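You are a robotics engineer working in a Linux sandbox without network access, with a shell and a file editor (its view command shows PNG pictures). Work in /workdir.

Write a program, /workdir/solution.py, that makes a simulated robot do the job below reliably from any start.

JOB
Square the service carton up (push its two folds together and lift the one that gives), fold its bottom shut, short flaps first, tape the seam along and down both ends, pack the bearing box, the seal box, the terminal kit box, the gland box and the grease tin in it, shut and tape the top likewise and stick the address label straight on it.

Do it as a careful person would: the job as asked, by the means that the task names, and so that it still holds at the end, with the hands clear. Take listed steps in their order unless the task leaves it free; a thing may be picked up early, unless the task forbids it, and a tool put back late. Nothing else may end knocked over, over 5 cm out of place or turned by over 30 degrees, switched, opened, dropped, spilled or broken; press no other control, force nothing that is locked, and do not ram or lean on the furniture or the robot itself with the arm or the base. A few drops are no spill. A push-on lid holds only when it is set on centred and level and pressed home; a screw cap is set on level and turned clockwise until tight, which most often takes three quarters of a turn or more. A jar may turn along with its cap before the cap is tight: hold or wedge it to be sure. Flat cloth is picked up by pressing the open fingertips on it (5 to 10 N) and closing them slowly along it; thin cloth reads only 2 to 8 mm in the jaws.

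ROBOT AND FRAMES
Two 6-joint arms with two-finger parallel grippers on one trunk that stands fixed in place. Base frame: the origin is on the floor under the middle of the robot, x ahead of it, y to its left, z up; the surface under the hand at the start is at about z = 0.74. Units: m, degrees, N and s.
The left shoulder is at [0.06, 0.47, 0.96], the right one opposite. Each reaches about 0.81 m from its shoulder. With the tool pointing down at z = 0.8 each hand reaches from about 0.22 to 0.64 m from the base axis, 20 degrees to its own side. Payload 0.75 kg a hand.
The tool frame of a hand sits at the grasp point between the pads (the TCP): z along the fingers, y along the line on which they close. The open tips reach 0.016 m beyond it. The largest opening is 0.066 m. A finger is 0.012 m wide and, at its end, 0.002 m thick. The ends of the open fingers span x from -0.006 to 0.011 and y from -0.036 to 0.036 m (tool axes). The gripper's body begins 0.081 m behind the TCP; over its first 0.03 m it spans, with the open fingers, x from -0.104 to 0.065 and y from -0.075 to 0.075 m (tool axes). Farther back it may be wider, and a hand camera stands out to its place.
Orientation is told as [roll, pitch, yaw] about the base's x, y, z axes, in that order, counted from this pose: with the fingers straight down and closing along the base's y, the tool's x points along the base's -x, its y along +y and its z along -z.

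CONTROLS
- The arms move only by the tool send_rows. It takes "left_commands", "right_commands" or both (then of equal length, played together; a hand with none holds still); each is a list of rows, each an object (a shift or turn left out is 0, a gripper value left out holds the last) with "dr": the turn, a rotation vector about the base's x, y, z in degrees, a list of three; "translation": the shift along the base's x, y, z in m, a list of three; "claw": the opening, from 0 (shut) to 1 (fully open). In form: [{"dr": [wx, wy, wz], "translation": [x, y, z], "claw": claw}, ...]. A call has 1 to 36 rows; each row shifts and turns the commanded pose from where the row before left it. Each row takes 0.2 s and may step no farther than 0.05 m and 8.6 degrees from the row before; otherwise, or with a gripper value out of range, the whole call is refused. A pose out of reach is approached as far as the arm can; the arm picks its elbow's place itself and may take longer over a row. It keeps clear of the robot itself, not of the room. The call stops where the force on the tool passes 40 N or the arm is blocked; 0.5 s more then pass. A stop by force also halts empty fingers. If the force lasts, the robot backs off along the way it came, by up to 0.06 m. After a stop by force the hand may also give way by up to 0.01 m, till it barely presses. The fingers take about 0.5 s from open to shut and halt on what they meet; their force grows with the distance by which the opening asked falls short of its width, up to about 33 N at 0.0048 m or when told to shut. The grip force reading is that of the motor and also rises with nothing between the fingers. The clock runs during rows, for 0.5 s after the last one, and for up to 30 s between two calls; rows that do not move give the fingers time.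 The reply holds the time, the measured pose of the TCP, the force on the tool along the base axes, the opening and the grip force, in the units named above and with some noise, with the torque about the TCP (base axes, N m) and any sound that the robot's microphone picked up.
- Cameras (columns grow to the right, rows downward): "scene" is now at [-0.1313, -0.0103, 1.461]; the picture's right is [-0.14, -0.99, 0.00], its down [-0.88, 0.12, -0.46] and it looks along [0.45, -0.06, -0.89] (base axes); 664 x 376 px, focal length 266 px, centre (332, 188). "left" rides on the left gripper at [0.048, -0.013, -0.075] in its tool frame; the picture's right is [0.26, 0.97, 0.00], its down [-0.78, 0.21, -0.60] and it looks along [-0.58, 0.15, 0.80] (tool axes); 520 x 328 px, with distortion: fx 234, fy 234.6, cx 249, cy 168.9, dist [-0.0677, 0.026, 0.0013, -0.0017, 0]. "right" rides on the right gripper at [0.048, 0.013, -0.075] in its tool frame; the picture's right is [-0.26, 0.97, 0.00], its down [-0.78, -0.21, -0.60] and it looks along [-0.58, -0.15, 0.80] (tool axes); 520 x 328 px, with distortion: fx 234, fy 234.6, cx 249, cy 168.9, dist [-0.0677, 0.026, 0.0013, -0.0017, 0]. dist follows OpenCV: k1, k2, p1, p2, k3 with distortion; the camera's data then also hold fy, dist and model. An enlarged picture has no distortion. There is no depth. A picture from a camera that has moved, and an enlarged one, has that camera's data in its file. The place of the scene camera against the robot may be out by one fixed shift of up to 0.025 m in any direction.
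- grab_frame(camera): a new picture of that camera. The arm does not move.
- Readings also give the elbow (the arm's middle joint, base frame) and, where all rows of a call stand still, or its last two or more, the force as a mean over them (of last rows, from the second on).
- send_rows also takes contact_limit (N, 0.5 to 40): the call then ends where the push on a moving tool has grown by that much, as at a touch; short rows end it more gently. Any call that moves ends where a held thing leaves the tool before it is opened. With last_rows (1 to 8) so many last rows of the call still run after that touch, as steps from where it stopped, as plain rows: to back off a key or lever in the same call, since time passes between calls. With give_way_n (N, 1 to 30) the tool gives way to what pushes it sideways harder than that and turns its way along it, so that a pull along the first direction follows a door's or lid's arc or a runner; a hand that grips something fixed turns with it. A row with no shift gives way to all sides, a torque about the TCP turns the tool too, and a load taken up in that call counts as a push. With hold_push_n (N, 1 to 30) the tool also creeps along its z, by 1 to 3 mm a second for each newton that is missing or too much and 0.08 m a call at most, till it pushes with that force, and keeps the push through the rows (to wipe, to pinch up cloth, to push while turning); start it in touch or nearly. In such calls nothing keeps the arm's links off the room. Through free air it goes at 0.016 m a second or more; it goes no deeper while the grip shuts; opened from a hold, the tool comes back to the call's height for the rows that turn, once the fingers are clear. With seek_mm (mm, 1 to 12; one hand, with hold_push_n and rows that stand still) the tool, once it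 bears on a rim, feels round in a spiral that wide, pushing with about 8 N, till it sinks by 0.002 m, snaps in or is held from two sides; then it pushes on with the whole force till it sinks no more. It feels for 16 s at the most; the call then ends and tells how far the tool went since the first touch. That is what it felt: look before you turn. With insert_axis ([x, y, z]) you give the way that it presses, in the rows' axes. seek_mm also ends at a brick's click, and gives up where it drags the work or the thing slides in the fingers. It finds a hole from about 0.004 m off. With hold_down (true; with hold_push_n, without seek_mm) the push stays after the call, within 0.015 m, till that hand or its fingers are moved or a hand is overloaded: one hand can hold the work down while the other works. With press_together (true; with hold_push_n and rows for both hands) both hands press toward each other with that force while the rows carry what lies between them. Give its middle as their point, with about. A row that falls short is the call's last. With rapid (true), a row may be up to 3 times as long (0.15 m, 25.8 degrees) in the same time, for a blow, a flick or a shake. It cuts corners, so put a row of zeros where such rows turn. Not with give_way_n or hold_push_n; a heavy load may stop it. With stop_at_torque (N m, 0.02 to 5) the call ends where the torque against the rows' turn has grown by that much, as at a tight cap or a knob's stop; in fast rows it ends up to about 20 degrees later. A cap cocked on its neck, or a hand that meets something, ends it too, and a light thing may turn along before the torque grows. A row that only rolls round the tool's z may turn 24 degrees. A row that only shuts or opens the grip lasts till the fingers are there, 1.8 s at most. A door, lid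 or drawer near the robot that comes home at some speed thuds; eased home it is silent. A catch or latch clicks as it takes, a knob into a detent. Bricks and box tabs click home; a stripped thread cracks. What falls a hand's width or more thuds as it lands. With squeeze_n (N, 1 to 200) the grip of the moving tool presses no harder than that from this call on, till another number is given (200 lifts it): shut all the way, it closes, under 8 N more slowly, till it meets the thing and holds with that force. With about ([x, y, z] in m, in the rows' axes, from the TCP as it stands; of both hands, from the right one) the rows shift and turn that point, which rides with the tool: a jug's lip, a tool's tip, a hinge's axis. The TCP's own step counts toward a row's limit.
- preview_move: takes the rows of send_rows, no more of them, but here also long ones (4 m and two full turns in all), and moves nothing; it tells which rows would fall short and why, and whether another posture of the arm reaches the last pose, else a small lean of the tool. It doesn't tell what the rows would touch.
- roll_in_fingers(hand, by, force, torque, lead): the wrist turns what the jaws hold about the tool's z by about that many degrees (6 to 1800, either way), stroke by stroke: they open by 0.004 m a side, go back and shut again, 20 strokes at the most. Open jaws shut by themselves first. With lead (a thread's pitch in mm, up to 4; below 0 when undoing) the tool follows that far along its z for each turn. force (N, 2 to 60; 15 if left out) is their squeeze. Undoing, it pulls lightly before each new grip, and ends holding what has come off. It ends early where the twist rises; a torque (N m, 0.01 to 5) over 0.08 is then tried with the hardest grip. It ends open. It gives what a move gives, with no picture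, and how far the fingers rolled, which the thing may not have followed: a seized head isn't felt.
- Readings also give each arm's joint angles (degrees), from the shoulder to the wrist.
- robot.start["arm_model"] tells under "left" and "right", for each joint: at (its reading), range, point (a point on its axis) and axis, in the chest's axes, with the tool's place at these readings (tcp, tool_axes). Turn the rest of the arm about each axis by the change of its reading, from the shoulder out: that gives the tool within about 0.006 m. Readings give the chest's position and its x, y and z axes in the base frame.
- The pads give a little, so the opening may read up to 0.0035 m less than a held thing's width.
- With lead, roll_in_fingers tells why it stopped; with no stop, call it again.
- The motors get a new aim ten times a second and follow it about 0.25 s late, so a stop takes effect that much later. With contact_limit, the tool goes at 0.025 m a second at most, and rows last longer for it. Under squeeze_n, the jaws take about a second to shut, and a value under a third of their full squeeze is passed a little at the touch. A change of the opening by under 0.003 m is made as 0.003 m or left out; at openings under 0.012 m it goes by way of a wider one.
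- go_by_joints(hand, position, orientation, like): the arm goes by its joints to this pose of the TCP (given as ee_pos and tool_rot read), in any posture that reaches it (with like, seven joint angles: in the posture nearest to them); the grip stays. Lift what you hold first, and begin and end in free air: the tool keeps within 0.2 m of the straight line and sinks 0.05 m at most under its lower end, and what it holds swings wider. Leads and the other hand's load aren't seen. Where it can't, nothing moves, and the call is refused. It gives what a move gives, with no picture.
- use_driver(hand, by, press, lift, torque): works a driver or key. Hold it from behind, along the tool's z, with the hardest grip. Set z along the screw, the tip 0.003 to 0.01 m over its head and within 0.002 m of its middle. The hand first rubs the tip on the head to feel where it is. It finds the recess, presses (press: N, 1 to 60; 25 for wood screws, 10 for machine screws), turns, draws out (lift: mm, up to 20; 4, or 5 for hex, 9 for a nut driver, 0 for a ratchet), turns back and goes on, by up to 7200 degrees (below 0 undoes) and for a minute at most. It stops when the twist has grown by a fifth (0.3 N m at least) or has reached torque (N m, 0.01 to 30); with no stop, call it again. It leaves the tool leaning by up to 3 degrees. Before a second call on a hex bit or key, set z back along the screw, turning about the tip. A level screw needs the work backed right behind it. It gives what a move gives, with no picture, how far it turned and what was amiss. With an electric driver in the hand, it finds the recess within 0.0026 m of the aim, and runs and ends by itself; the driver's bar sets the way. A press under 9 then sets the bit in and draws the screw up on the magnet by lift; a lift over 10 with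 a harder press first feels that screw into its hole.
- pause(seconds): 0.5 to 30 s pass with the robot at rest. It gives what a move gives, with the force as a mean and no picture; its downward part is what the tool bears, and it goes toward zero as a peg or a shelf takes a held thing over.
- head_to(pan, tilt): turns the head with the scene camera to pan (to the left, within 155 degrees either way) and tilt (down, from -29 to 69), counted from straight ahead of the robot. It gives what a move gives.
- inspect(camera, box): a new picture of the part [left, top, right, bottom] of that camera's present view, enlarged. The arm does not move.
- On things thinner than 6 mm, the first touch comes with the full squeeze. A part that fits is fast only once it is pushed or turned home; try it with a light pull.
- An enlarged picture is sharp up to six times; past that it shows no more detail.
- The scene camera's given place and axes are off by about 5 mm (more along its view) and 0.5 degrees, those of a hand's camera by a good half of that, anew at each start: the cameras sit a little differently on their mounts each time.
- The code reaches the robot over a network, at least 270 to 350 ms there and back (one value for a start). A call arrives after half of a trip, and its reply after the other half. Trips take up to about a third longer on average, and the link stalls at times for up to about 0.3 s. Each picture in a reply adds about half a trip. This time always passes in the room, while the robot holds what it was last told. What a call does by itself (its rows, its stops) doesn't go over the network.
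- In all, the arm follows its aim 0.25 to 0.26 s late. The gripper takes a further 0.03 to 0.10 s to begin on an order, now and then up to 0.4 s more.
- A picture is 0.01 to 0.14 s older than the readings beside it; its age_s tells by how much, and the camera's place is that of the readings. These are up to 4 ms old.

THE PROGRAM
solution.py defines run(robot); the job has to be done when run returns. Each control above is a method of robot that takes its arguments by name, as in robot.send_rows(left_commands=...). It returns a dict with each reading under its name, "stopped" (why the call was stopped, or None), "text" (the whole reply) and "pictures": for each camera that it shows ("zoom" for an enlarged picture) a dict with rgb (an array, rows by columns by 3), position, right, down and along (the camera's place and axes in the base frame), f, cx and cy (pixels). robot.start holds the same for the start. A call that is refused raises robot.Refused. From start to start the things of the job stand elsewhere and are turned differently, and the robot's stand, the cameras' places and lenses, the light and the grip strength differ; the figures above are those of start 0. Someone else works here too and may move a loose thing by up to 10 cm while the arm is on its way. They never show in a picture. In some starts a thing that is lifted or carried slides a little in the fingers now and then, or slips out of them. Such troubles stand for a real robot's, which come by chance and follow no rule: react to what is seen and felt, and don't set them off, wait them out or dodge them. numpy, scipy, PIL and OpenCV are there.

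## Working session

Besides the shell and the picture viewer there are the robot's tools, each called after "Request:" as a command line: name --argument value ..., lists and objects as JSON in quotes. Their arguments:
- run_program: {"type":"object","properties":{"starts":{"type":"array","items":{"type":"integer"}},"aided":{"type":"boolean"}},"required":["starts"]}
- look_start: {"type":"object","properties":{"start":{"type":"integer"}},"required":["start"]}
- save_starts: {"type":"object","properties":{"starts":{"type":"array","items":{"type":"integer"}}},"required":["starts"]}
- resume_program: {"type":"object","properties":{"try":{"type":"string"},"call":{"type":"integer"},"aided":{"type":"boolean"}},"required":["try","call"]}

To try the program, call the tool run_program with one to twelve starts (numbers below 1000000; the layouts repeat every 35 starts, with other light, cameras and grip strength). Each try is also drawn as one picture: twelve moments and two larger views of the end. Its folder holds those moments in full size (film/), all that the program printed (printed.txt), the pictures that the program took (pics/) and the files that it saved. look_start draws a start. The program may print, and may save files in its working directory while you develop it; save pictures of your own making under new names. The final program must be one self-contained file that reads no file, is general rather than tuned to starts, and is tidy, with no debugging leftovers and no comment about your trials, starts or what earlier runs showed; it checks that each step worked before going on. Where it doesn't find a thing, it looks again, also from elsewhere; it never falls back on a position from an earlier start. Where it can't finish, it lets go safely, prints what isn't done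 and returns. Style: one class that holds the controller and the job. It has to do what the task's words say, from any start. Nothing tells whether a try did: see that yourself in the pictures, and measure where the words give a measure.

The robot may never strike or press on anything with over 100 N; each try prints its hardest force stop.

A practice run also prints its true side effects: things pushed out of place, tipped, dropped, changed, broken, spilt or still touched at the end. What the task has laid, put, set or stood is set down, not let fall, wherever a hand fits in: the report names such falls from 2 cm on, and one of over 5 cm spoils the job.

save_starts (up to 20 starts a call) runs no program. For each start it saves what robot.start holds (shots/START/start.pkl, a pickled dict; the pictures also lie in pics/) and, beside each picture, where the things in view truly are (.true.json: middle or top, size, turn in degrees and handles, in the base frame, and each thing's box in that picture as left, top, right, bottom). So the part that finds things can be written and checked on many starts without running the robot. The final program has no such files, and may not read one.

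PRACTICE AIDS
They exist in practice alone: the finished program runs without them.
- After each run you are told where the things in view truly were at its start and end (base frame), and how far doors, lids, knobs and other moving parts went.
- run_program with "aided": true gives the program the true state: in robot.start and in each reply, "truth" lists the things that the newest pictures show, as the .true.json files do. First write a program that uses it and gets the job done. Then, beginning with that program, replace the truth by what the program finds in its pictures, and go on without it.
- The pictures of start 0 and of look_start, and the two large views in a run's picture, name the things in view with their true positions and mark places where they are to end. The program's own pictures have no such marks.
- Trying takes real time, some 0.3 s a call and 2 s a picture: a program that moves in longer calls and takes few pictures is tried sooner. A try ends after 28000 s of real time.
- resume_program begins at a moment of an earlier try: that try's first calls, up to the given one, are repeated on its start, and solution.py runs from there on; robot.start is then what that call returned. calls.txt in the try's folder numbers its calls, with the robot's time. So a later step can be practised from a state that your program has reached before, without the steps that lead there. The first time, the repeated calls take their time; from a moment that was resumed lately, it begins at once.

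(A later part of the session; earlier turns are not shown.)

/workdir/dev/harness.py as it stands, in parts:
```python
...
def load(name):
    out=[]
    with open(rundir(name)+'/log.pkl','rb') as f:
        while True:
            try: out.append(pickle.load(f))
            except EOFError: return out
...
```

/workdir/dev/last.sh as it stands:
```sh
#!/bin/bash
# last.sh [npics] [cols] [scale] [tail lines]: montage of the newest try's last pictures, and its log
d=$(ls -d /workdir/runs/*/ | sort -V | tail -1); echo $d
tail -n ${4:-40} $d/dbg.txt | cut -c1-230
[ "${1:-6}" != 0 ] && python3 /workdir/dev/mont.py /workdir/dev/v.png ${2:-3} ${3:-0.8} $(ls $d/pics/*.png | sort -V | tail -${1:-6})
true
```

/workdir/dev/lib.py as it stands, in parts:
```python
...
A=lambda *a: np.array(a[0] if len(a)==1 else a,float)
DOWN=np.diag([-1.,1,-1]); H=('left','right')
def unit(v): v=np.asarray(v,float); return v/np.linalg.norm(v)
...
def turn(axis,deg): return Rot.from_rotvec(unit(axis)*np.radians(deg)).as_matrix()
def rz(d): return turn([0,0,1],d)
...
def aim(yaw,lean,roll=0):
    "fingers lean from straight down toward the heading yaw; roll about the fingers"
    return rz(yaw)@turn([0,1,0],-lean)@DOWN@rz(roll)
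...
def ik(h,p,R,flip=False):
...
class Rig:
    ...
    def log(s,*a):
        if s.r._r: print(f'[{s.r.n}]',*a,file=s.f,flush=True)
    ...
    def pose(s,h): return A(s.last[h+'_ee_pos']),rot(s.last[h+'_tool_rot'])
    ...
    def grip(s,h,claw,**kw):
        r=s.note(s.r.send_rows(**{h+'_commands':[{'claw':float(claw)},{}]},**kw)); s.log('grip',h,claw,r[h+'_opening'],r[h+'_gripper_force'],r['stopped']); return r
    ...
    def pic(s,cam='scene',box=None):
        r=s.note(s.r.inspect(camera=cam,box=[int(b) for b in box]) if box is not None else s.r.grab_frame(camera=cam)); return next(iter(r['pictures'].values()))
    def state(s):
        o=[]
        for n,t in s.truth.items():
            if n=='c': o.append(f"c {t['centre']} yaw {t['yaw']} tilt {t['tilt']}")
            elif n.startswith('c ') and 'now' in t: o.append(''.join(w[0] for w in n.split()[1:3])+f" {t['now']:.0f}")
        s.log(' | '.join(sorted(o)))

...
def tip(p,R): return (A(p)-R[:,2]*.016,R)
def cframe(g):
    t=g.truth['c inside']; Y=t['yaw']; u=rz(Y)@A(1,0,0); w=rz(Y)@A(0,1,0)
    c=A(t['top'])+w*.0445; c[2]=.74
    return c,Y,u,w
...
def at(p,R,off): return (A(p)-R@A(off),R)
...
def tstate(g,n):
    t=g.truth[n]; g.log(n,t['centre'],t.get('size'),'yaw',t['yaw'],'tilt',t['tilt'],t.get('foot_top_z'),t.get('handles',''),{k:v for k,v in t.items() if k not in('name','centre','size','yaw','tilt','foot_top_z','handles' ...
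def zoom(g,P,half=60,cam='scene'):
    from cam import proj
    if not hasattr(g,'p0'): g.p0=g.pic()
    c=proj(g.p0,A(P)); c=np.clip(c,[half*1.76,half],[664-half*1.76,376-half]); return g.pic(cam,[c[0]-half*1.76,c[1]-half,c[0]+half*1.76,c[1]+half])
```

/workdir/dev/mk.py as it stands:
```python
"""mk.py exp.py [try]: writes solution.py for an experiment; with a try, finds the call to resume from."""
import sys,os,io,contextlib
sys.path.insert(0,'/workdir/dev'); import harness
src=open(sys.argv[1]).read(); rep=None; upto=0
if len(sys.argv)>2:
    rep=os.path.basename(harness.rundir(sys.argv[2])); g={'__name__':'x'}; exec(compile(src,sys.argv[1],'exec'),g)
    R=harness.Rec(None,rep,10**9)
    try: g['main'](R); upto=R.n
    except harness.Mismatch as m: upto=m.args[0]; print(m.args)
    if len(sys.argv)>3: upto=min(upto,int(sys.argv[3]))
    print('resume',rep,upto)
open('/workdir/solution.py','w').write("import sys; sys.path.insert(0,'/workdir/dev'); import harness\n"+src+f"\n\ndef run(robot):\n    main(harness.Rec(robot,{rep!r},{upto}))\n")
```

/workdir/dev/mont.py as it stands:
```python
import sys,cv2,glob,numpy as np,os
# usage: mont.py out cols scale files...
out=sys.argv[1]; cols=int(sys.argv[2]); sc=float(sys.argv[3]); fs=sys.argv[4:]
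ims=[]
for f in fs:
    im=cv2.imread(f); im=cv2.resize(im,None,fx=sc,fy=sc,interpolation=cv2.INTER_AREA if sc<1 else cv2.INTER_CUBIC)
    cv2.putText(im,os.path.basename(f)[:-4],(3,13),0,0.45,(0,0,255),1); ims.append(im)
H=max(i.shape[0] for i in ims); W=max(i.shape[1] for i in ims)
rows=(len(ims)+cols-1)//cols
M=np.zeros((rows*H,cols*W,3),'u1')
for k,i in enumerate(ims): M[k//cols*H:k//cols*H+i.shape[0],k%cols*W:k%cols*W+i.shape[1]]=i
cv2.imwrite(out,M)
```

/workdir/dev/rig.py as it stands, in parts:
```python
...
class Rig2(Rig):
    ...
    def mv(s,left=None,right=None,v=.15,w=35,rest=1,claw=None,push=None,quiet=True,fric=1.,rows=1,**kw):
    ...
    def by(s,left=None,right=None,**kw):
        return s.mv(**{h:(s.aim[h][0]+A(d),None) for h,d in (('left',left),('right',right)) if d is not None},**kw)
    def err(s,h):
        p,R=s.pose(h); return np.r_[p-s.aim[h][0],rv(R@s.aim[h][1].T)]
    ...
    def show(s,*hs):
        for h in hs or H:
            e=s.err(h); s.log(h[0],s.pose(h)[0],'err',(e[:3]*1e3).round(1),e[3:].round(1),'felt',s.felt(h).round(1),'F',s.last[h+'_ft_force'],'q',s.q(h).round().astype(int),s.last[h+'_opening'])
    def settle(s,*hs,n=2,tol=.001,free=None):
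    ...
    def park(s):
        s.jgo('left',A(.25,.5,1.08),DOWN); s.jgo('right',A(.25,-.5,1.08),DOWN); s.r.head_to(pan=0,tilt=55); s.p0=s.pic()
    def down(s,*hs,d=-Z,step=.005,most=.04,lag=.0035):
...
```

```bash
cd /workdir; dev/last.sh 9 3 0.7 30
```

```text
/workdir/runs/021_start21/
[26] l [0.4437 0.1725 0.756 ] err [ 1.6 -1.  -0.2] [-0.2 -0.4 -0. ] felt [ -1.6 -14.6  -8.7] F [-3.9, 18.4, 14.6] q [ 30  38  98  34  36 -86] 0.0198
[26] r [ 0.4282 -0.2526  0.7726] err [-3.6 -0.2 -2.8] [ 0.   1.3 -0.8] felt [ 1.7 16.6 -0.8] F [-0.6, -15.7, -8.0] q [ 21  31 109  34  38 -94] 0.0195
[27] bb 0 | bt 0 | bw 176 | c [0.44, 0.045, 0.742] yaw -91.0 tilt 0 | fb 0 | ft 0 | lb 0 | lt 0 | lw 4 | rb -0 | rt -0 | rw 4
[28] l [0.4442 0.1724 0.756 ] err [ 2.1 -1.1 -0.2] [-0.4 -0.6 -0.5] felt [ -1.9 -12.4  -9. ] F [-0.3, 14.2, 17.6] q [ 30  38  98  34  36 -87] 0.0198
[28] r [ 0.4311 -0.2503  0.7925] err [-0.7 -0.7 -0.5] [ 0.4  0.6 -1. ] felt [ 0.2 14.3 -2.5] F [-0.4, -15.3, -5.1] q [ 21  28 109  33  39 -92] 0.0195
[29] bb 0 | bt 0 | bw 169 | c [0.44, 0.045, 0.742] yaw -91.0 tilt 0 | fb 0 | ft 0 | lb 0 | lt 0 | lw 11 | rb -0 | rt -0 | rw 11
[30] l [0.4441 0.1723 0.756 ] err [ 2.  -1.2 -0.2] [-0.4 -0.6 -0.7] felt [-1.6 -8.6 -9.2] F [-1.3, 11.5, 15.9] q [ 30  38  98  34  36 -87] 0.0198
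[30] r [ 0.4312 -0.2442  0.8139] err [-0.6 -1.1 -1.9] [ 0.   0.7 -0.5] felt [ 0.5 10.6 -1.3] F [-0.4, -10.0, -6.0] q [ 22  26 108  30  42 -88] 0.0195
[31] bb 0 | bt 0 | bw 161 | c [0.44, 0.046, 0.743] yaw -91.0 tilt 0 | fb 0 | ft 0 | lb 0 | lt 0 | lw 19 | rb -0 | rt -0 | rw 19
[32] l [0.4442 0.1724 0.756 ] err [ 2.1 -1.1 -0.2] [-0.3 -0.4 -0.6] felt [-0.8 -6.3 -9.8] F [-3.4, 8.0, 18.3] q [ 30  39  98  34  36 -87] 0.0198
[32] r [ 0.4322 -0.2325  0.8416] err [ 0.4 -2.  -1.1] [ 0.   0.6 -0.6] felt [ 0.7  8.2 -2.2] F [-0.3, -8.8, -5.0] q [ 24  23 106  28  46 -83] 0.0195
[33] bb 0 | bt 0 | bw 151 | c [0.44, 0.045, 0.743] yaw -91.0 tilt 0 | fb 0 | ft 0 | lb 0 | lt 0 | lw 29 | rb -0 | rt -0 | rw 29
[34] l [0.4443 0.1725 0.756 ] err [ 2.2 -1.  -0.2] [-0.3 -0.4 -0.6] felt [-0.8 -4.4 -9.9] F [-3.5, 7.6, 19.0] q [ 30  39  98  34  36 -87] 0.0198
[34] r [ 0.4314 -0.2125  0.8715] err [-0.4 -2.9  0.1] [ 0.1  0.4 -0.7] felt [ 0.6  6.2 -2.7] F [-0.3, -7.1, -3.8] q [ 26  21 102  25  50 -78] 0.0195
[35] bb 0 | bt 0 | bw 138 | c [0.44, 0.045, 0.743] yaw -91.0 tilt 1 | fb 0 | ft 0 | lb 0 | lt 0 | lw 42 | rb -0 | rt -0 | rw 42
[36] l [0.4443 0.1726 0.756 ] err [ 2.2 -0.9 -0.2] [-0.3 -0.4 -0.6] felt [-0.8 -3.4 -9.9] F [-3.3, 7.2, 18.4] q [ 30  39  98  34  36 -87] 0.0197
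[36] r [ 0.4342 -0.1837  0.8988] err [ 2.4 -2.9  1.9] [ 0.2 -0.2 -0.8] felt [-0.6  4.7 -2.8] F [-2.8, -7.1, 1.0] q [ 30  20  97  23  53 -71] 0.0195
[37] bb 0 | bt 0 | bw 125 | c [0.44, 0.044, 0.743] yaw -91.0 tilt 1 | fb 0 | ft 0 | lb 0 | lt 0 | lw 55 | rb -0 | rt -0 | rw 55
[38] l [0.4442 0.1726 0.756 ] err [ 2.1 -0.9 -0.2] [-0.3 -0.4 -0.5] felt [-1.   0.7 -9.7] F [4.1, -0.5, 18.7] q [ 30  39  98  34  36 -87] 0.0198
[38] r [ 0.4294 -0.2016  0.8836] err [-2.4 -0.8 -1.3] [-0.3  0.4  0.1] felt [1.1 0.6 0.4] F [10.3, 4.8, -2.4] q [ 28  20 100  24  52 -75] 0.0195
[39] bb 0 | bt 0 | bw 133 | c [0.439, 0.044, 0.743] yaw -92.0 tilt 1 | fb 0 | ft 0 | lb 0 | lt 0 | lw 47 | rb -0 | rt -0 | rw 47
[40] l [0.4441 0.1726 0.756 ] err [ 2.  -0.9 -0.2] [-0.3 -0.4 -0.5] felt [-1.   0.8 -9.7] F [4.1, -0.9, 18.3] q [ 30  39  98  34  36 -87] 0.0198
[40] r [ 0.4263 -0.2276  0.8725] err [-5.5  3.2 -0.4] [0.  0.3 0.5] felt [ 1.1 -1.5  0.8] F [10.0, 5.4, -3.3] q [ 25  19 105  26  50 -81] 0.0195
[41] bb 0 | bt 0 | bw 169 | c [0.442, 0.044, 0.742] yaw -90.0 tilt 0 | fb 0 | ft 0 | lb 0 | lt 0 | lw 11 | rb -0 | rt -0 | rw 11
[42] l [0.4441 0.1727 0.756 ] err [ 2.  -0.8 -0.2] [-0.4 -0.4 -0.4] felt [-1.2  1.  -9.7] F [-0.9, 0.9, 19.1] q [ 30  39  98  34  36 -87] 0.0198
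[42] r [ 0.4286 -0.2683  0.8717] err [-3.2  2.5 -1.2] [0.1 0.4 0.3] felt [ 0.6 -1.2  0.8] F [8.9, 4.3, -5.0] q [ 19  17 108  27  51 -87] 0.0195
[43] bb 0 | bt 0 | bw 169 | c [0.442, 0.044, 0.742] yaw -90.0 tilt 0 | fb 0 | ft 0 | lb 0 | lt 0 | lw 11 | rb -0 | rt -0 | rw 11
[44] l [0.4441 0.1727 0.756 ] err [ 2.  -0.8 -0.2] [-0.4 -0.4 -0.4] felt [-1.2  1.  -9.7] F [-0.9, 0.9, 19.1] q [ 30  39  98  34  36 -87] 0.0198
[44] r [ 0.4286 -0.2683  0.8717] err [-3.2  2.5 -1.2] [0.1 0.4 0.3] felt [ 0.6 -1.2  0.8] F [8.9, 4.3, -5.0] q [ 19  17 108  27  51 -87] 0.0195
[45] bb 0 | bt 0 | bw 169 | c [0.442, 0.044, 0.742] yaw -90.0 tilt 0 | fb 0 | ft 0 | lb 0 | lt 0 | lw 11 | rb -0 | rt -0 | rw 11
```

View /workdir/dev/v.png

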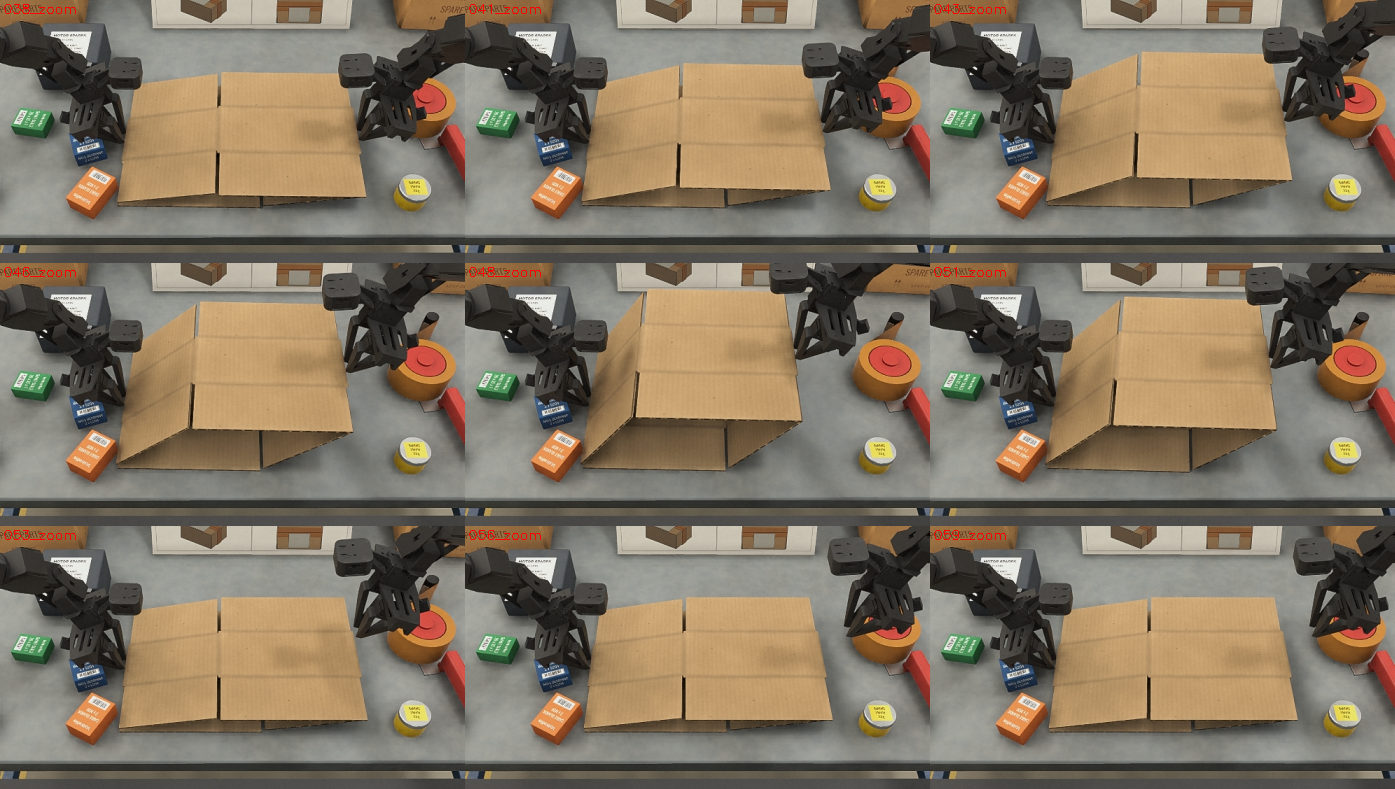

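```bash
cd /workdir
cat > dev/e7.py <<'E'
from rig import *
X=A(1,0,0); Yv=A(0,1,0)
GRIP=A(-.043,-.017,-.001); Q=A(.15,-.058,-.029); ROLLER=A(.142,-.051,0)
def gunR(yaw,pitch,roll): return rz(yaw)@turn(Yv,pitch)@turn(X,roll)
def hand(G,pt,at): return (A(at)+G@(GRIP-pt),G@DOWN)
def pickgun(g):
    t=g.truth['red tape gun']; y=t['yaw']; G=rz(y); c=A(t['centre']); p,R=hand(G,0*X,c)
    g.mv(right=(p+Z*.08,R),claw=.75); g.mv(right=(p+Z*.035,R)); g.settle('right'); g.mv(right=(p,R),v=.05); g.settle('right'); g.grip('right',0); g.show('right')
    q=c+G@Q
    for s0,s1 in ((0,.4),(.4,.8)):
        g.wt['right']=2
        g.mv(right=[hand(gunR(y-20*s,45*s,90*s),Q,q) for s in np.linspace(s0,s1,6)[1:]],w=25); g.show('right'); zoom(g,q,50); tstate(g,'red tape gun')
    g.wt['right']=4; g.load['right']=A(-.06,.02,0)
    g.mv(right=hand(gunR(y-20,45,90),Q,q+Z*.06),w=25); g.show('right'); zoom(g,q,50); tstate(g,'red tape gun'); g.log('want',g.pose('right')[0]-g.pose('right')[1]@DOWN@GRIP)
def main(robot):
    g=Rig2(robot); g.park(); g.state(); c,Y,u,w=cframe(g)
    pickgun(g); g.pic('right')
    G=gunR(-45,45,90); a=A(.5,-.2,.766); t=rz(135)@X
    g.mv(left=tip(A(.44,.1,.85),aim(-60,25,0)),right=hand(G,ROLLER,a+Z*.06),claw={'left':0})
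    g.mv(left=tip(A(.44,.1,.742),aim(-60,25,0)),right=hand(G,ROLLER,a+Z*.015),v=.05); g.show(); tstate(g,'red tape gun')
    for k in range(4):
        g.by(right=-Z*.008,v=.03); g.show('right')
    zoom(g,a,40); g.pic('right'); tstate(g,'red tape gun')
    for k in range(3):
        g.by(right=t*.04,v=.04); g.show('right')
    zoom(g,a+t*.06,40); g.pic('right'); tstate(g,'red tape gun')
    g.by(right=Z*.04,v=.04); g.show('right'); zoom(g,a+t*.06,40); g.pic('right'); tstate(g,'red tape gun')
E
python3 - <<'E'
import sys; sys.path.insert(0,'/workdir/dev')
from e7 import *
y=10; c=A(.464,-.386,.769); q=c+rz(y)@Q
for s in np.linspace(0,1,6): print(ik('right',*hand(gunR(y-20*s,45*s,90*s),Q,q)).round())
for a in (A(.5,-.2,.83),A(.5,-.2,.766),A(.41,-.11,.766)): print(ik('right',*hand(gunR(-45,45,90),ROLLER,a)).round())
E
python3 dev/mk.py dev/e7.py
```

```text
[  9.  26. 116.  -0.  38.  -1.]
[  1.  27. 105.  20.  60. -16.]
[ -7.  32.  95.  34.  78. -18.]
[-13.  38.  89.  48.  91. -14.]
[-17.  42.  89.  64.  96.  -9.]
[-20.  44.  96.  82.  96.  -5.]
[ 42.  15. 131. 177.  56. -43.]
[ 42.  27. 131. 177.  68. -44.]
[  66.   29.  126. -158.   67.  -54.]
```

```bash
cd /workdir; sed -i 's/G=gunR(-45,45,90); a=A(.5,-.2,.766); t=rz(135)@X/G=gunR(0,45,90); a=A(.53,-.13,.766); t=-X/' dev/e7.py; python3 dev/mk.py dev/e7.py
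```

```text
(no output)
```

Request:
run_program --starts '[21]' --aided true

```text
start 21: the program ran to its end; ended at 56 s after 35 calls; force stops 0; side effects: sp carton left is still touched; sp gun is still touched; picture: runs/022_start21/film.png
truly, at the start (base frame, m): service carton middle [0.44, 0.035, 0.742], turned -90.0 degrees; bearing box middle [0.418, 0.226, 0.757], turned -71.0 degrees; service carton inside top [0.395, 0.035, 0.828], turned -90.0 degrees; seal box middle [0.474, 0.336, 0.752], turned 170.0 degrees; terminal kit box middle [0.316, 0.41, 0.758], turned 76.0 degrees; gland box middle [0.322, 0.205, 0.756], turned 61.0 degrees; grease tin middle [0.32, -0.32, 0.758], turned -90.0 degrees; address label middle [0.59, 0.28, 0.815], turned -90.0 degrees; service carton front bottom flap middle [0.346, 0.035, 0.742], turned to 0.0 degrees (shut 90.0, open 0.0); service carton left bottom flap middle [0.35, 0.07, 0.749], turned to 0.0 degrees (shut 90.0, open 0.0); service carton back bottom flap middle [0.346, -0.135, 0.752], turned to 0.0 degrees (shut 90.0, open 0.0); service carton left wall middle [0.44, 0.07, 0.749], turned to 2.0 degrees (shut 90.0, open 0.0); service carton back wall middle [0.44, -0.135, 0.752], turned to 178.0 degrees (shut 90.0, open 0.0); label feeder middle [0.616, 0.28, 0.777], turned -90.0 degrees; service carton left top flap middle [0.53, 0.07, 0.749], turned to 0.0 degrees (shut 90.0, open 0.0); service carton front top flap middle [0.534, 0.035, 0.742], turned to 0.0 degrees (shut 90.0, open 0.0)
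truly, at the end (base frame, m): service carton middle [0.447, 0.028, 0.742], turned -91.0 degrees; bearing box middle [0.418, 0.226, 0.757], turned -71.0 degrees; service carton inside top [0.402, 0.029, 0.828], turned -91.0 degrees; seal box middle [0.474, 0.336, 0.752], turned 170.0 degrees; terminal kit box middle [0.316, 0.41, 0.758], turned 76.0 degrees; gland box middle [0.322, 0.205, 0.756], turned 61.0 degrees; grease tin middle [0.32, -0.32, 0.758], turned -90.0 degrees; address label middle [0.59, 0.28, 0.815], turned -90.0 degrees; service carton left wall middle [0.447, 0.063, 0.748], turned to 2.0 degrees (shut 90.0, open 0.0); red tape gun middle [0.33, -0.124, 0.92], turned 2.0 degrees; service carton left bottom flap middle [0.357, 0.065, 0.748], turned to 0.0 degrees (shut 90.0, open 0.0); service carton left top flap middle [0.537, 0.062, 0.748], turned to 0.0 degrees (shut 90.0, open 0.0); service carton front bottom flap middle [0.353, 0.029, 0.742], turned to 0.1 degrees (shut 90.0, open 0.0); service carton front top flap middle [0.541, 0.027, 0.742], turned to 0.1 degrees (shut 90.0, open 0.0); service carton back bottom flap middle [0.351, -0.14, 0.752], turned to 0.0 degrees (shut 90.0, open 0.0); service carton back wall middle [0.445, -0.142, 0.752], turned to 178.0 degrees (shut 90.0, open 0.0)
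truly, parts that move: service carton front bottom flap turns from 90 (shut) to 0 (open) degrees: 0 at the start, 0 to 0.1 on the way, 0.1 at the end; service carton left bottom flap turns from 90 (shut) to 0 (open) degrees: 0 at the start, 0 to 0 on the way, 0 at the end; service carton back bottom flap turns from 90 (shut) to 0 (open) degrees: 0 at the start, 0 to 0 on the way, 0 at the end; service carton left wall turns from 90 (shut) to 0 (open) degrees: 2 at the start, 2 to 2 on the way, 2 at the end; service carton back wall turns from 90 (shut) to 0 (open) degrees: 178 at the start, 178 to 178 on the way, 178 at the end; service carton left top flap turns from 90 (shut) to 0 (open) degrees: 0 at the start, 0 to 0 on the way, 0 at the end; service carton front top flap turns from 90 (shut) to 0 (open) degrees: 0 at the start, 0 to 0.1 on the way, 0.1 at the end; service carton back top flap turns from 90 (shut) to 0 (open) degrees: 0 at the start, 0 to 0 on the way, 0 at the end
```

```bash
cd /workdir; dev/last.sh 10 3 0.75 40
```

```text
/workdir/runs/022_start21/
[4] bb 0 | bw 178 | c [0.44, 0.035, 0.742] yaw -90.0 tilt 0 | fb 0 | ft 0 | lb 0 | lt 0 | lw 2
[12] grip right 0 0.0218 32.5 None
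[12] r [ 0.4251 -0.4095  0.768 ] err [0.5 0.7 0. ] [ 0.1  0.  -0.4] felt [ 0.1 -0.3 -0.2] F [-3.2, -0.7, 3.6] q [  9  26 116   0  38   0] 0.0218
[13] r [ 0.4502 -0.4072  0.8458] err [-2.  -0.9  1.7] [-0.1  0.1  0.3] felt [ 1.7  0.7 -1. ] F [-8.9, 1.2, 0.4] q [ -7  32  95  33  78 -18] 0.0218
[14] red tape gun [0.488, -0.392, 0.837] [0.307, 0.125, 0.058] yaw 2.0 tilt 38 [0.732, 0.942] [[0.397, -0.41, 0.858]] {}
[15] r [ 0.4938 -0.418   0.8945] err [ 0.9 -0.4  2.5] [ 0.4 -1.7  0.3] felt [-0.2  0.2 -1.6] F [0.4, 1.1, 2.6] q [-17  42  89  65  96 -10] 0.0218
[16] red tape gun [0.53, -0.413, 0.876] [0.307, 0.125, 0.058] yaw -6.0 tilt 73 [0.731, 1.02] [[0.444, -0.41, 0.916]] {}
[17] r [ 0.5102 -0.4244  0.9648] err [-0.9  1.6 -0.7] [0.6 0.8 0.2] felt [ 0.3 -0.5 -0.9] F [11.5, -4.1, -11.2] q [-20  36  97  83  98   2] 0.0218
[18] red tape gun [0.544, -0.424, 0.938] [0.307, 0.125, 0.058] yaw -11.0 tilt 88 [0.782, 1.094] [[0.469, -0.411, 0.995]] {}
[18] want [ 0.5516 -0.4324  0.9457]
[21] l [0.4412 0.1    0.768 ] err [ 4.6 -5.9 11.5] [-0.8 -0.7 -0.1] felt [ 3.9 -3.4 -8.4] F [-6.4, 6.4, 15.0] q [ 41  39  96  22  22 -38] 0.0
[21] r [ 0.4207 -0.1269  0.9398] err [-2.5  2.1  3.9] [0.4 1.  0.4] felt [ 0.5 -0.8 -1.5] F [-7.9, -2.9, 0.0] q [ 22  33 111 108  78 -10] 0.0218
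[21] red tape gun [0.45, -0.121, 0.913] [0.307, 0.125, 0.058] yaw 0.0 tilt 88 [0.758, 1.068] [[0.373, -0.122, 0.969]] {}
[22] r [ 0.4215 -0.1266  0.9333] err [-1.7  2.4  5.4] [0.3 1.  0.3] felt [ 0.1 -1.3 -1.3] F [-6.8, -2.3, 0.2] q [ 22  34 111 108  78 -10] 0.0218
[23] r [ 0.421  -0.1266  0.9264] err [-2.2  2.4  6.5] [ 0.7 -0.5  0.4] felt [ 0.5 -0.9 -2.5] F [-7.7, -2.6, 1.8] q [ 22  35 111 108  79 -13] 0.0218
[24] r [ 0.4216 -0.1267  0.9229] err [-1.6  2.3 11. ] [ 1.2 -2.3  0.3] felt [ 0.5 -0.8 -4.1] F [-5.3, -2.3, 4.2] q [ 22  36 110 108  79 -16] 0.0218
[25] r [ 0.4231 -0.1261  0.9174] err [-0.1  2.9 13.5] [ 1.7 -4.2  0.3] felt [ 0.2 -1.1 -5.5] F [-5.9, -2.3, 6.1] q [ 22  37 110 109  80 -18] 0.0218
[27] red tape gun [0.453, -0.12, 0.895] [0.307, 0.125, 0.058] yaw 2.0 tilt 89 [0.748, 1.043] [[0.371, -0.122, 0.943]] {}
[28] r [ 0.3863 -0.1283  0.9167] err [ 3.1  0.7 12.8] [ 1.5 -4.2 -0.1] felt [-0.1  0.1 -4.9] F [7.1, 2.1, -4.2] q [ 24  34 118 112  81 -24] 0.0218
[29] r [ 0.3465 -0.1275  0.9159] err [ 3.3  1.5 12. ] [ 1.5 -4.5  0. ] felt [-0.3 -0.4 -4.7] F [6.8, 3.3, -4.8] q [ 26  31 126 115  82 -29] 0.0218
[30] r [ 0.307 -0.128  0.916] err [ 3.8  1.  12.1] [ 1.4 -4.1  0.1] felt [ 0.2  1.1 -4.1] F [5.7, 2.5, -5.0] q [ 30  28 134 119  83 -34] 0.0218
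[32] red tape gun [0.335, -0.123, 0.895] [0.307, 0.125, 0.058] yaw 2.0 tilt 90 [0.748, 1.043] [[0.253, -0.126, 0.943]] {}
[33] r [ 0.3028 -0.1288  0.9461] err [-0.4  0.2  2.2] [0.7 0.9 0.6] felt [ 2.   3.1 -2.4] F [5.8, 3.5, -13.3] q [ 30  21 136 118  79 -24] 0.0218
[35] red tape gun [0.33, -0.124, 0.92] [0.307, 0.125, 0.058] yaw 2.0 tilt 89 [0.765, 1.075] [[0.253, -0.127, 0.976]] {}
```

View /workdir/dev/v.png

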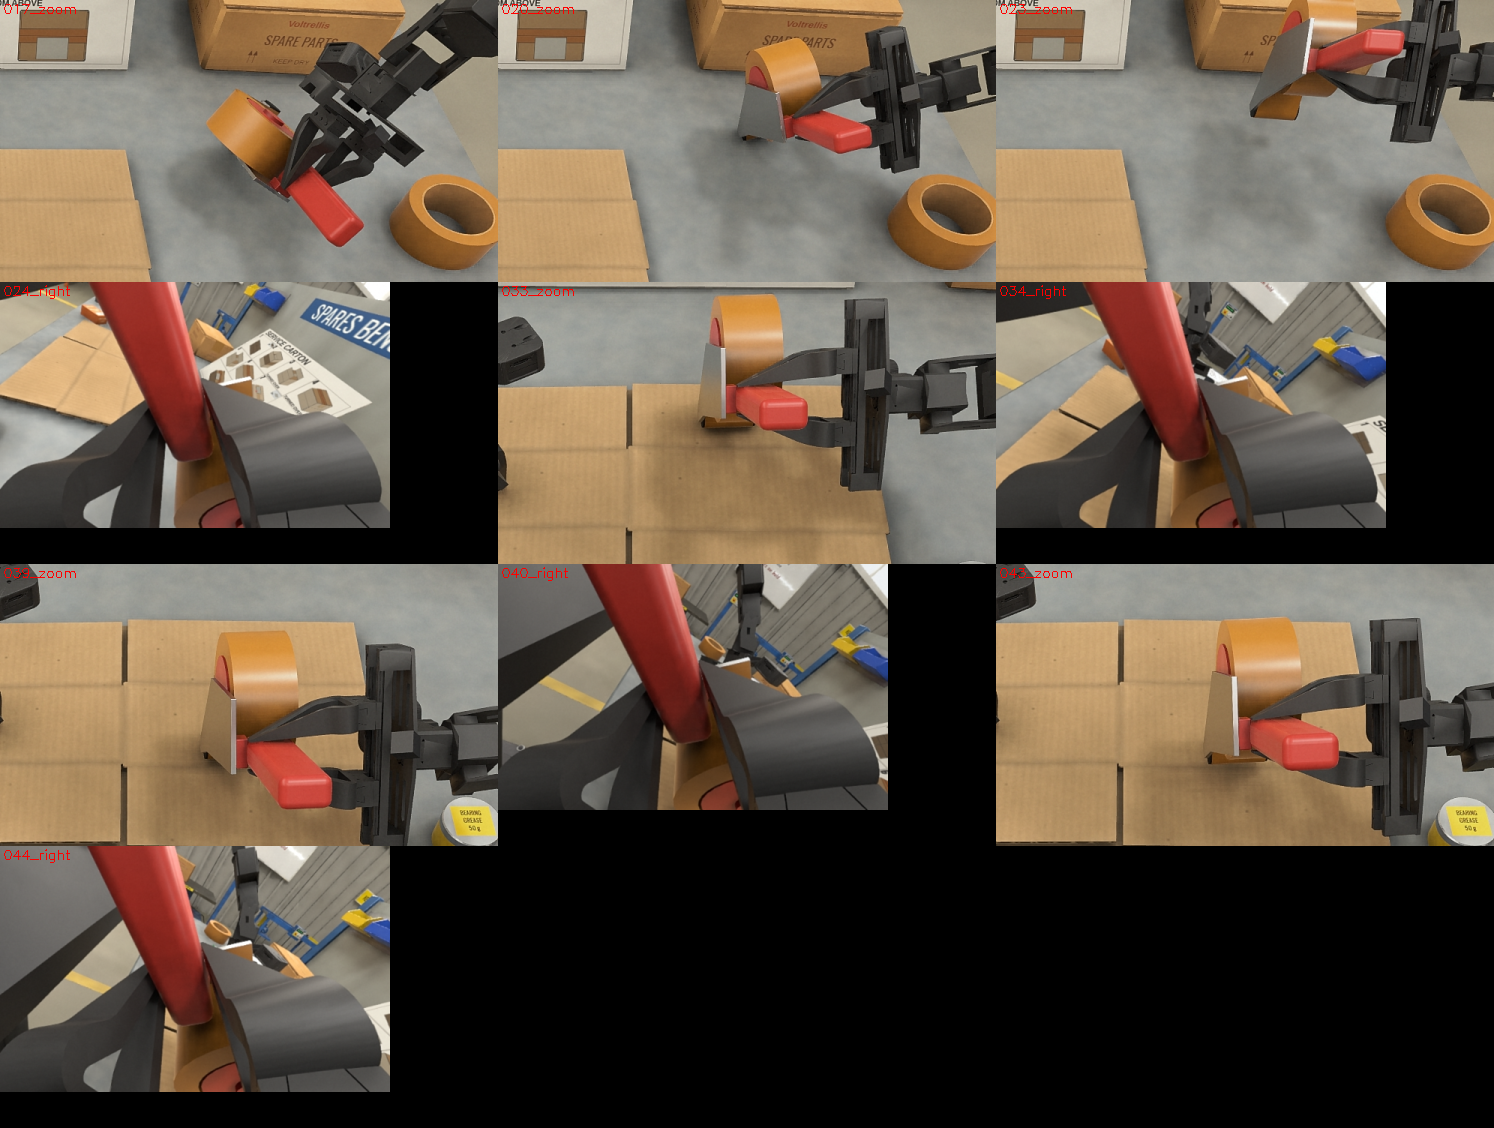

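```bash
cd /workdir
cat >> dev/e7.py <<'E'
    lookat(g,'left',A(.47,-.13,.78),A(.45,.02,.86)); g.pic('left')
    g.by(right=Z*.04,v=.04); g.show('right'); g.pic('left')
    g.mv(right=hand(gunR(0,80,90),ROLLER,a+t*.12+Z*.06),w=20); g.show('right'); g.pic('left')
E
cat >> dev/rig.py <<'E'
CAM={'left':(A(.048,-.013,-.075),np.stack([unit([.26,.97,0]),unit([-.78,.21,-.6]),unit([-.58,.15,.8])],1)),'right':(A(.048,.013,-.075),np.stack([unit([-.26,.97,0]),unit([-.78,-.21,-.6]),unit([-.58,-.15,.8])],1))}
def lookat(g,h,target,eye,up=12,roll=0,go=True):
    "hand camera at eye, with the target above the fingers in the picture"
    d=unit(A(target)-A(eye)); yaw=np.degrees(np.arctan2(d[1],d[0])); lean=np.degrees(np.arccos(-d[2]))
    R=aim(yaw,lean,0)@rz(roll)@turn([0,1,0],36-up); P=(A(eye)-R@CAM[h][0],R)
    if go: g.mv(**{h:[(g.aim[h][0]+Z*.05,None),P]},claw=1)
    return P
E
python3 dev/mk.py dev/e7.py 022
```

```text
(35, 'end of log')
resume 022_start21 35
```

Request:
resume_program --try "022_start21" --call 35 --aided true

```text
start 21: the program ran to its end; ended at 66 s after 6 calls; force stops 0; side effects: sp gun is still touched; picture: runs/023_start21/film.png
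truly, at the start (base frame, m): service carton middle [0.44, 0.035, 0.742], turned -90.0 degrees; bearing box middle [0.418, 0.226, 0.757], turned -71.0 degrees; service carton inside top [0.395, 0.035, 0.828], turned -90.0 degrees; seal box middle [0.474, 0.336, 0.752], turned 170.0 degrees; terminal kit box middle [0.316, 0.41, 0.758], turned 76.0 degrees; gland box middle [0.322, 0.205, 0.756], turned 61.0 degrees; grease tin middle [0.32, -0.32, 0.758], turned -90.0 degrees; address label middle [0.59, 0.28, 0.815], turned -90.0 degrees; service carton front bottom flap middle [0.346, 0.035, 0.742], turned to 0.0 degrees (shut 90.0, open 0.0); service carton left bottom flap middle [0.35, 0.07, 0.749], turned to 0.0 degrees (shut 90.0, open 0.0); service carton back bottom flap middle [0.346, -0.135, 0.752], turned to 0.0 degrees (shut 90.0, open 0.0); service carton left wall middle [0.44, 0.07, 0.749], turned to 2.0 degrees (shut 90.0, open 0.0); service carton back wall middle [0.44, -0.135, 0.752], turned to 178.0 degrees (shut 90.0, open 0.0); label feeder middle [0.616, 0.28, 0.777], turned -90.0 degrees; service carton left top flap middle [0.53, 0.07, 0.749], turned to 0.0 degrees (shut 90.0, open 0.0); service carton front top flap middle [0.534, 0.035, 0.742], turned to 0.0 degrees (shut 90.0, open 0.0)
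truly, at the end (base frame, m): bearing box middle [0.418, 0.226, 0.757], turned -71.0 degrees; service carton inside top [0.413, 0.04, 0.828], turned -93.0 degrees; seal box middle [0.474, 0.336, 0.752], turned 170.0 degrees; terminal kit box middle [0.316, 0.41, 0.758], turned 76.0 degrees; gland box middle [0.322, 0.205, 0.756], turned 61.0 degrees; grease tin middle [0.32, -0.32, 0.758], turned -90.0 degrees; address label middle [0.59, 0.28, 0.815], turned -90.0 degrees; red tape gun middle [0.424, -0.124, 0.97], turned -11.0 degrees; service carton back wall middle [0.449, -0.132, 0.752], turned to 178.0 degrees (shut 90.0, open 0.0); service carton back top flap middle [0.543, -0.136, 0.751], turned to 0.4 degrees (shut 90.0, open 0.0); service carton front top flap middle [0.551, 0.033, 0.742], turned to 0.1 degrees (shut 90.0, open 0.0); service carton left wall middle [0.459, 0.073, 0.749], turned to 2.0 degrees (shut 90.0, open 0.0); service carton back bottom flap middle [0.356, -0.127, 0.752], turned to 0.0 degrees (shut 90.0, open 0.0); service carton left top flap middle [0.549, 0.069, 0.749], turned to 0.0 degrees (shut 90.0, open 0.0); service carton front bottom flap middle [0.364, 0.042, 0.742], turned to 0.1 degrees (shut 90.0, open 0.0); service carton left bottom flap middle [0.369, 0.077, 0.749], turned to 0.0 degrees (shut 90.0, open 0.0)
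truly, parts that move: service carton front bottom flap turns from 90 (shut) to 0 (open) degrees: 0 at the start, 0 to 0.1 on the way, 0.1 at the end; service carton left bottom flap turns from 90 (shut) to 0 (open) degrees: 0 at the start, 0 to 0 on the way, 0 at the end; service carton back bottom flap turns from 90 (shut) to 0 (open) degrees: 0 at the start, 0 to 0 on the way, 0 at the end; service carton left wall turns from 90 (shut) to 0 (open) degrees: 2 at the start, 2 to 2 on the way, 2 at the end; service carton back wall turns from 90 (shut) to 0 (open) degrees: 178 at the start, 178 to 178 on the way, 178 at the end; service carton left top flap turns from 90 (shut) to 0 (open) degrees: 0 at the start, 0 to 0 on the way, 0 at the end; service carton front top flap turns from 90 (shut) to 0 (open) degrees: 0 at the start, 0 to 0.1 on the way, 0.1 at the end; service carton back top flap turns from 90 (shut) to 0 (open) degrees: 0 at the start, 0 to 0.4 on the way, 0.4 at the end
```

```bash
cd /workdir; dev/last.sh 3 3 1 6
```

```text
/workdir/runs/023_start21/
[30] r [ 0.307 -0.128  0.916] err [ 3.8  1.  12.1] [ 1.4 -4.1  0.1] felt [ 0.2  1.1 -4.1] F [5.7, 2.5, -5.0] q [ 30  28 134 119  83 -34] 0.0218
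[32] red tape gun [0.335, -0.123, 0.895] [0.307, 0.125, 0.058] yaw 2.0 tilt 90 [0.748, 1.043] [[0.253, -0.126, 0.943]] {}
[33] r [ 0.3028 -0.1288  0.9461] err [-0.4  0.2  2.2] [0.7 0.9 0.6] felt [ 2.   3.1 -2.4] F [5.8, 3.5, -13.3] q [ 30  21 136 118  79 -24] 0.0218
[35] red tape gun [0.33, -0.124, 0.92] [0.307, 0.125, 0.058] yaw 2.0 tilt 89 [0.765, 1.075] [[0.253, -0.127, 0.976]] {}
[38] r [ 0.3025 -0.1292  0.9847] err [-0.7 -0.2  0.8] [0.4 1.  0.4] felt [ 1.6  2.5 -1.5] F [1.0, -0.8, -12.2] q [ 30  13 136 116  75 -16] 0.0218
[40] r [ 0.411  -0.1282  1.0179] err [-0.4  0.8  3.8] [0.3 0.2 0.3] felt [ 0.6  0.3 -0.9] F [-8.6, -2.2, -1.7] q [ 22  20 113 105  74  35] 0.0218
```

View /workdir/dev/v.png

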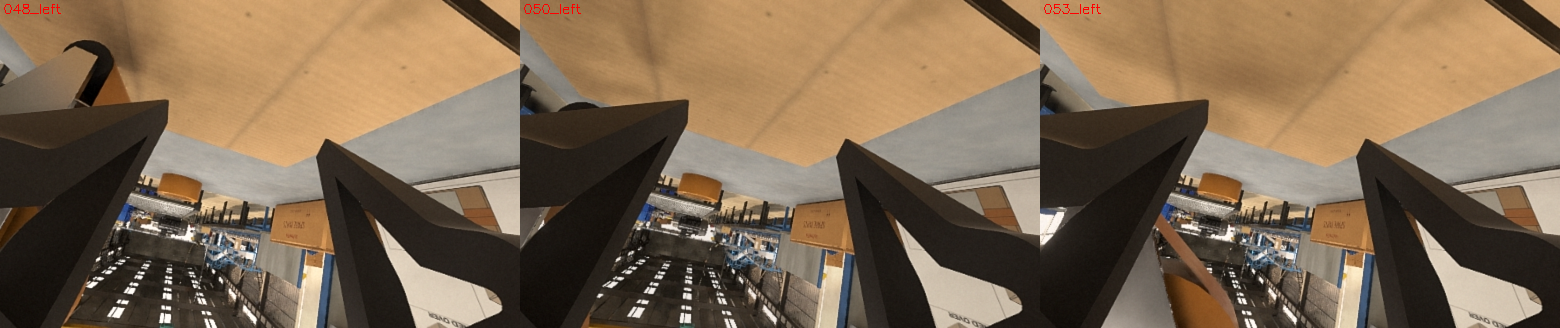

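```bash
cd /workdir
cat > dev/e8.py <<'E'
from rig import *
HOVER=.0065
def square(g,over=125):
    c,Y,u,w=cframe(g); P=lambda a,b,z:c+a*u+b*w+z*Z
    RL=aim(Y,22,0); RR=aim(Y+180,22,90); op=.03
    low=A(0,-np.sign(RR[2,1])*op/2,.016); T=tip
    g.mv(left=T(P(-.133,0,.12),RL),right=at(P(.302,0,.12),RR,low),claw={'left':.4,'right':op/.066})
    g.mv(left=T(P(-.133,0,.008),RL),right=at(P(.302,0,.008),RR,low),v=.08)
    g.down(*H)
    g.by(left=-Z*.003,right=Z*HOVER); g.settle('right'); g.show()
    for k in range(9):
        g.by(right=-u*.004,v=.03); g.settle('right',n=1,free=u)
        if g.err('right')[:3]@u>.005: break
    g.show()
    for h in H: g.aim[h]=g.pose(h)
    g.mv(push={'left':u*15-Z*10,'right':-u*15},rows=4,fric=0)
    def look(): g.show(); zoom(g,P(.05,0,.05),70); g.state()
    p0=g.aim['right'][0]; fold=lambda t:.17*(u*np.cos(np.radians(t))+Z*np.sin(np.radians(t)))
    l0=g.aim['left'][0]+RL[:,2]*.016
    def step(t,f,shift=0,lean=22,lift=0,ld=10,dz=0,down=0,left=True):
        d=-unit(u*.24+fold(t)); kw={}
        if left: kw=dict(left=T(l0+u*shift+Z*lift,aim(Y,lean,0)))
        g.mv(right=(p0+fold(t)-fold(2)+u*shift-Z*dz,None),push={'left':(u*f*(-d@u)-Z*ld)*left,'right':d*f-Z*down},rows=4,v=.05,**kw)
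    step(7,17); look(); step(13,14); look()
    step(20,10); step(30,7); step(42,5,lean=25); step(55,4,lean=30); look()
    step(60,4,lean=32,lift=.005,ld=0); step(68,3,.035,38,.007,0); step(77,3,.07,45,.009,0); step(86,3,.10,50,.010,0); look()
    step(88,2,.10,50,.010,0,dz=.008,down=6); look()
    g.mv(left=[T(l0+u*.07+Z*.03,aim(Y,50,0)),T(l0-u*.06+Z*.1,aim(Y,50,0))],push={'left':Z*0}); look()
    for t,dn in ((97,6),(106,5),(115,3),(over,2)): step(t,1.5,.1,dz=.008,down=dn,left=False); look()
    for t in (115,105,95): step(t,0,.1,dz=.006,left=False)
    look(); g.by(right=u*.02+Z*.01); g.by(right=u*.03+Z*.04); look()
def main(robot):
    g=Rig2(robot); g.park(); g.state(); square(g)
E
python3 dev/mk.py dev/e8.py
```

```text
(no output)
```

Request:
run_program --starts '[21]' --aided true

```text
start 21: the program ran to its end; ended at 85 s after 57 calls; force stops 0; side effects: none; picture: runs/024_start21/film.png
truly, at the start (base frame, m): service carton middle [0.44, 0.035, 0.742], turned -90.0 degrees; bearing box middle [0.418, 0.226, 0.757], turned -71.0 degrees; service carton inside top [0.395, 0.035, 0.828], turned -90.0 degrees; seal box middle [0.474, 0.336, 0.752], turned 170.0 degrees; terminal kit box middle [0.316, 0.41, 0.758], turned 76.0 degrees; gland box middle [0.322, 0.205, 0.756], turned 61.0 degrees; grease tin middle [0.32, -0.32, 0.758], turned -90.0 degrees; address label middle [0.59, 0.28, 0.815], turned -90.0 degrees; service carton front bottom flap middle [0.346, 0.035, 0.742], turned to 0.0 degrees (shut 90.0, open 0.0); service carton left bottom flap middle [0.35, 0.07, 0.749], turned to 0.0 degrees (shut 90.0, open 0.0); service carton back bottom flap middle [0.346, -0.135, 0.752], turned to 0.0 degrees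 (shut 90.0, open 0.0); service carton left wall middle [0.44, 0.07, 0.749], turned to 2.0 degrees (shut 90.0, open 0.0); service carton back wall middle [0.44, -0.135, 0.752], turned to 178.0 degrees (shut 90.0, open 0.0); label feeder middle [0.616, 0.28, 0.777], turned -90.0 degrees; service carton left top flap middle [0.53, 0.07, 0.749], turned to 0.0 degrees (shut 90.0, open 0.0); service carton front top flap middle [0.534, 0.035, 0.742], turned to 0.0 degrees (shut 90.0, open 0.0)
truly, at the end (base frame, m): service carton middle [0.475, 0.04, 0.742], turned -94.0 degrees; bearing box middle [0.42, 0.246, 0.757], turned -70.0 degrees; service carton inside top [0.431, 0.043, 0.828], turned -94.0 degrees; seal box middle [0.474, 0.336, 0.752], turned 170.0 degrees; terminal kit box middle [0.316, 0.41, 0.758], turned 76.0 degrees; gland box middle [0.321, 0.219, 0.756], turned 74.0 degrees; grease tin middle [0.32, -0.32, 0.758], turned -90.0 degrees; address label middle [0.594, 0.279, 0.815], turned -84.0 degrees; label feeder middle [0.616, 0.28, 0.777], turned -90.0 degrees; service carton left wall middle [0.478, 0.075, 0.749], turned to 2.0 degrees (shut 90.0, open 0.0); service carton left bottom flap middle [0.388, 0.082, 0.748], turned to 0.3 degrees (shut 90.0, open 0.0); service carton left top flap middle [0.568, 0.068, 0.748], turned to 0.3 degrees (shut 90.0, open 0.0); service carton front bottom flap middle [0.382, 0.047, 0.742], turned to 0.0 degrees (shut 90.0, open 0.0); service carton back wall middle [0.462, -0.13, 0.752], turned to 178.0 degrees (shut 90.0, open 0.0); service carton right bottom flap middle [0.369, -0.158, 0.745], turned to 0.0 degrees (shut 90.0, open 0.0); service carton back bottom flap middle [0.368, -0.122, 0.751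], turned to 0.3 degrees (shut 90.0, open 0.0)
truly, parts that move: service carton front bottom flap turns from 90 (shut) to 0 (open) degrees: 0 at the start, -0.1 to 0 on the way, 0 at the end; service carton left bottom flap turns from 90 (shut) to 0 (open) degrees: 0 at the start, 0 to 0.3 on the way, 0.3 at the end; service carton back bottom flap turns from 90 (shut) to 0 (open) degrees: 0 at the start, 0 to 0.3 on the way, 0.3 at the end; service carton left wall turns from 90 (shut) to 0 (open) degrees: 2 at the start, 2 to 2.1 on the way, 2 at the end; service carton back wall turns from 90 (shut) to 0 (open) degrees: 178 at the start, 177.9 to 178 on the way, 178 at the end; service carton left top flap turns from 90 (shut) to 0 (open) degrees: 0 at the start, 0 to 0.3 on the way, 0.3 at the end; service carton front top flap turns from 90 (shut) to 0 (open) degrees: 0 at the start, -0.1 to 0 on the way, 0 at the end; service carton back top flap turns from 90 (shut) to 0 (open) degrees: 0 at the start, 0 to 0.3 on the way, 0.3 at the end
```

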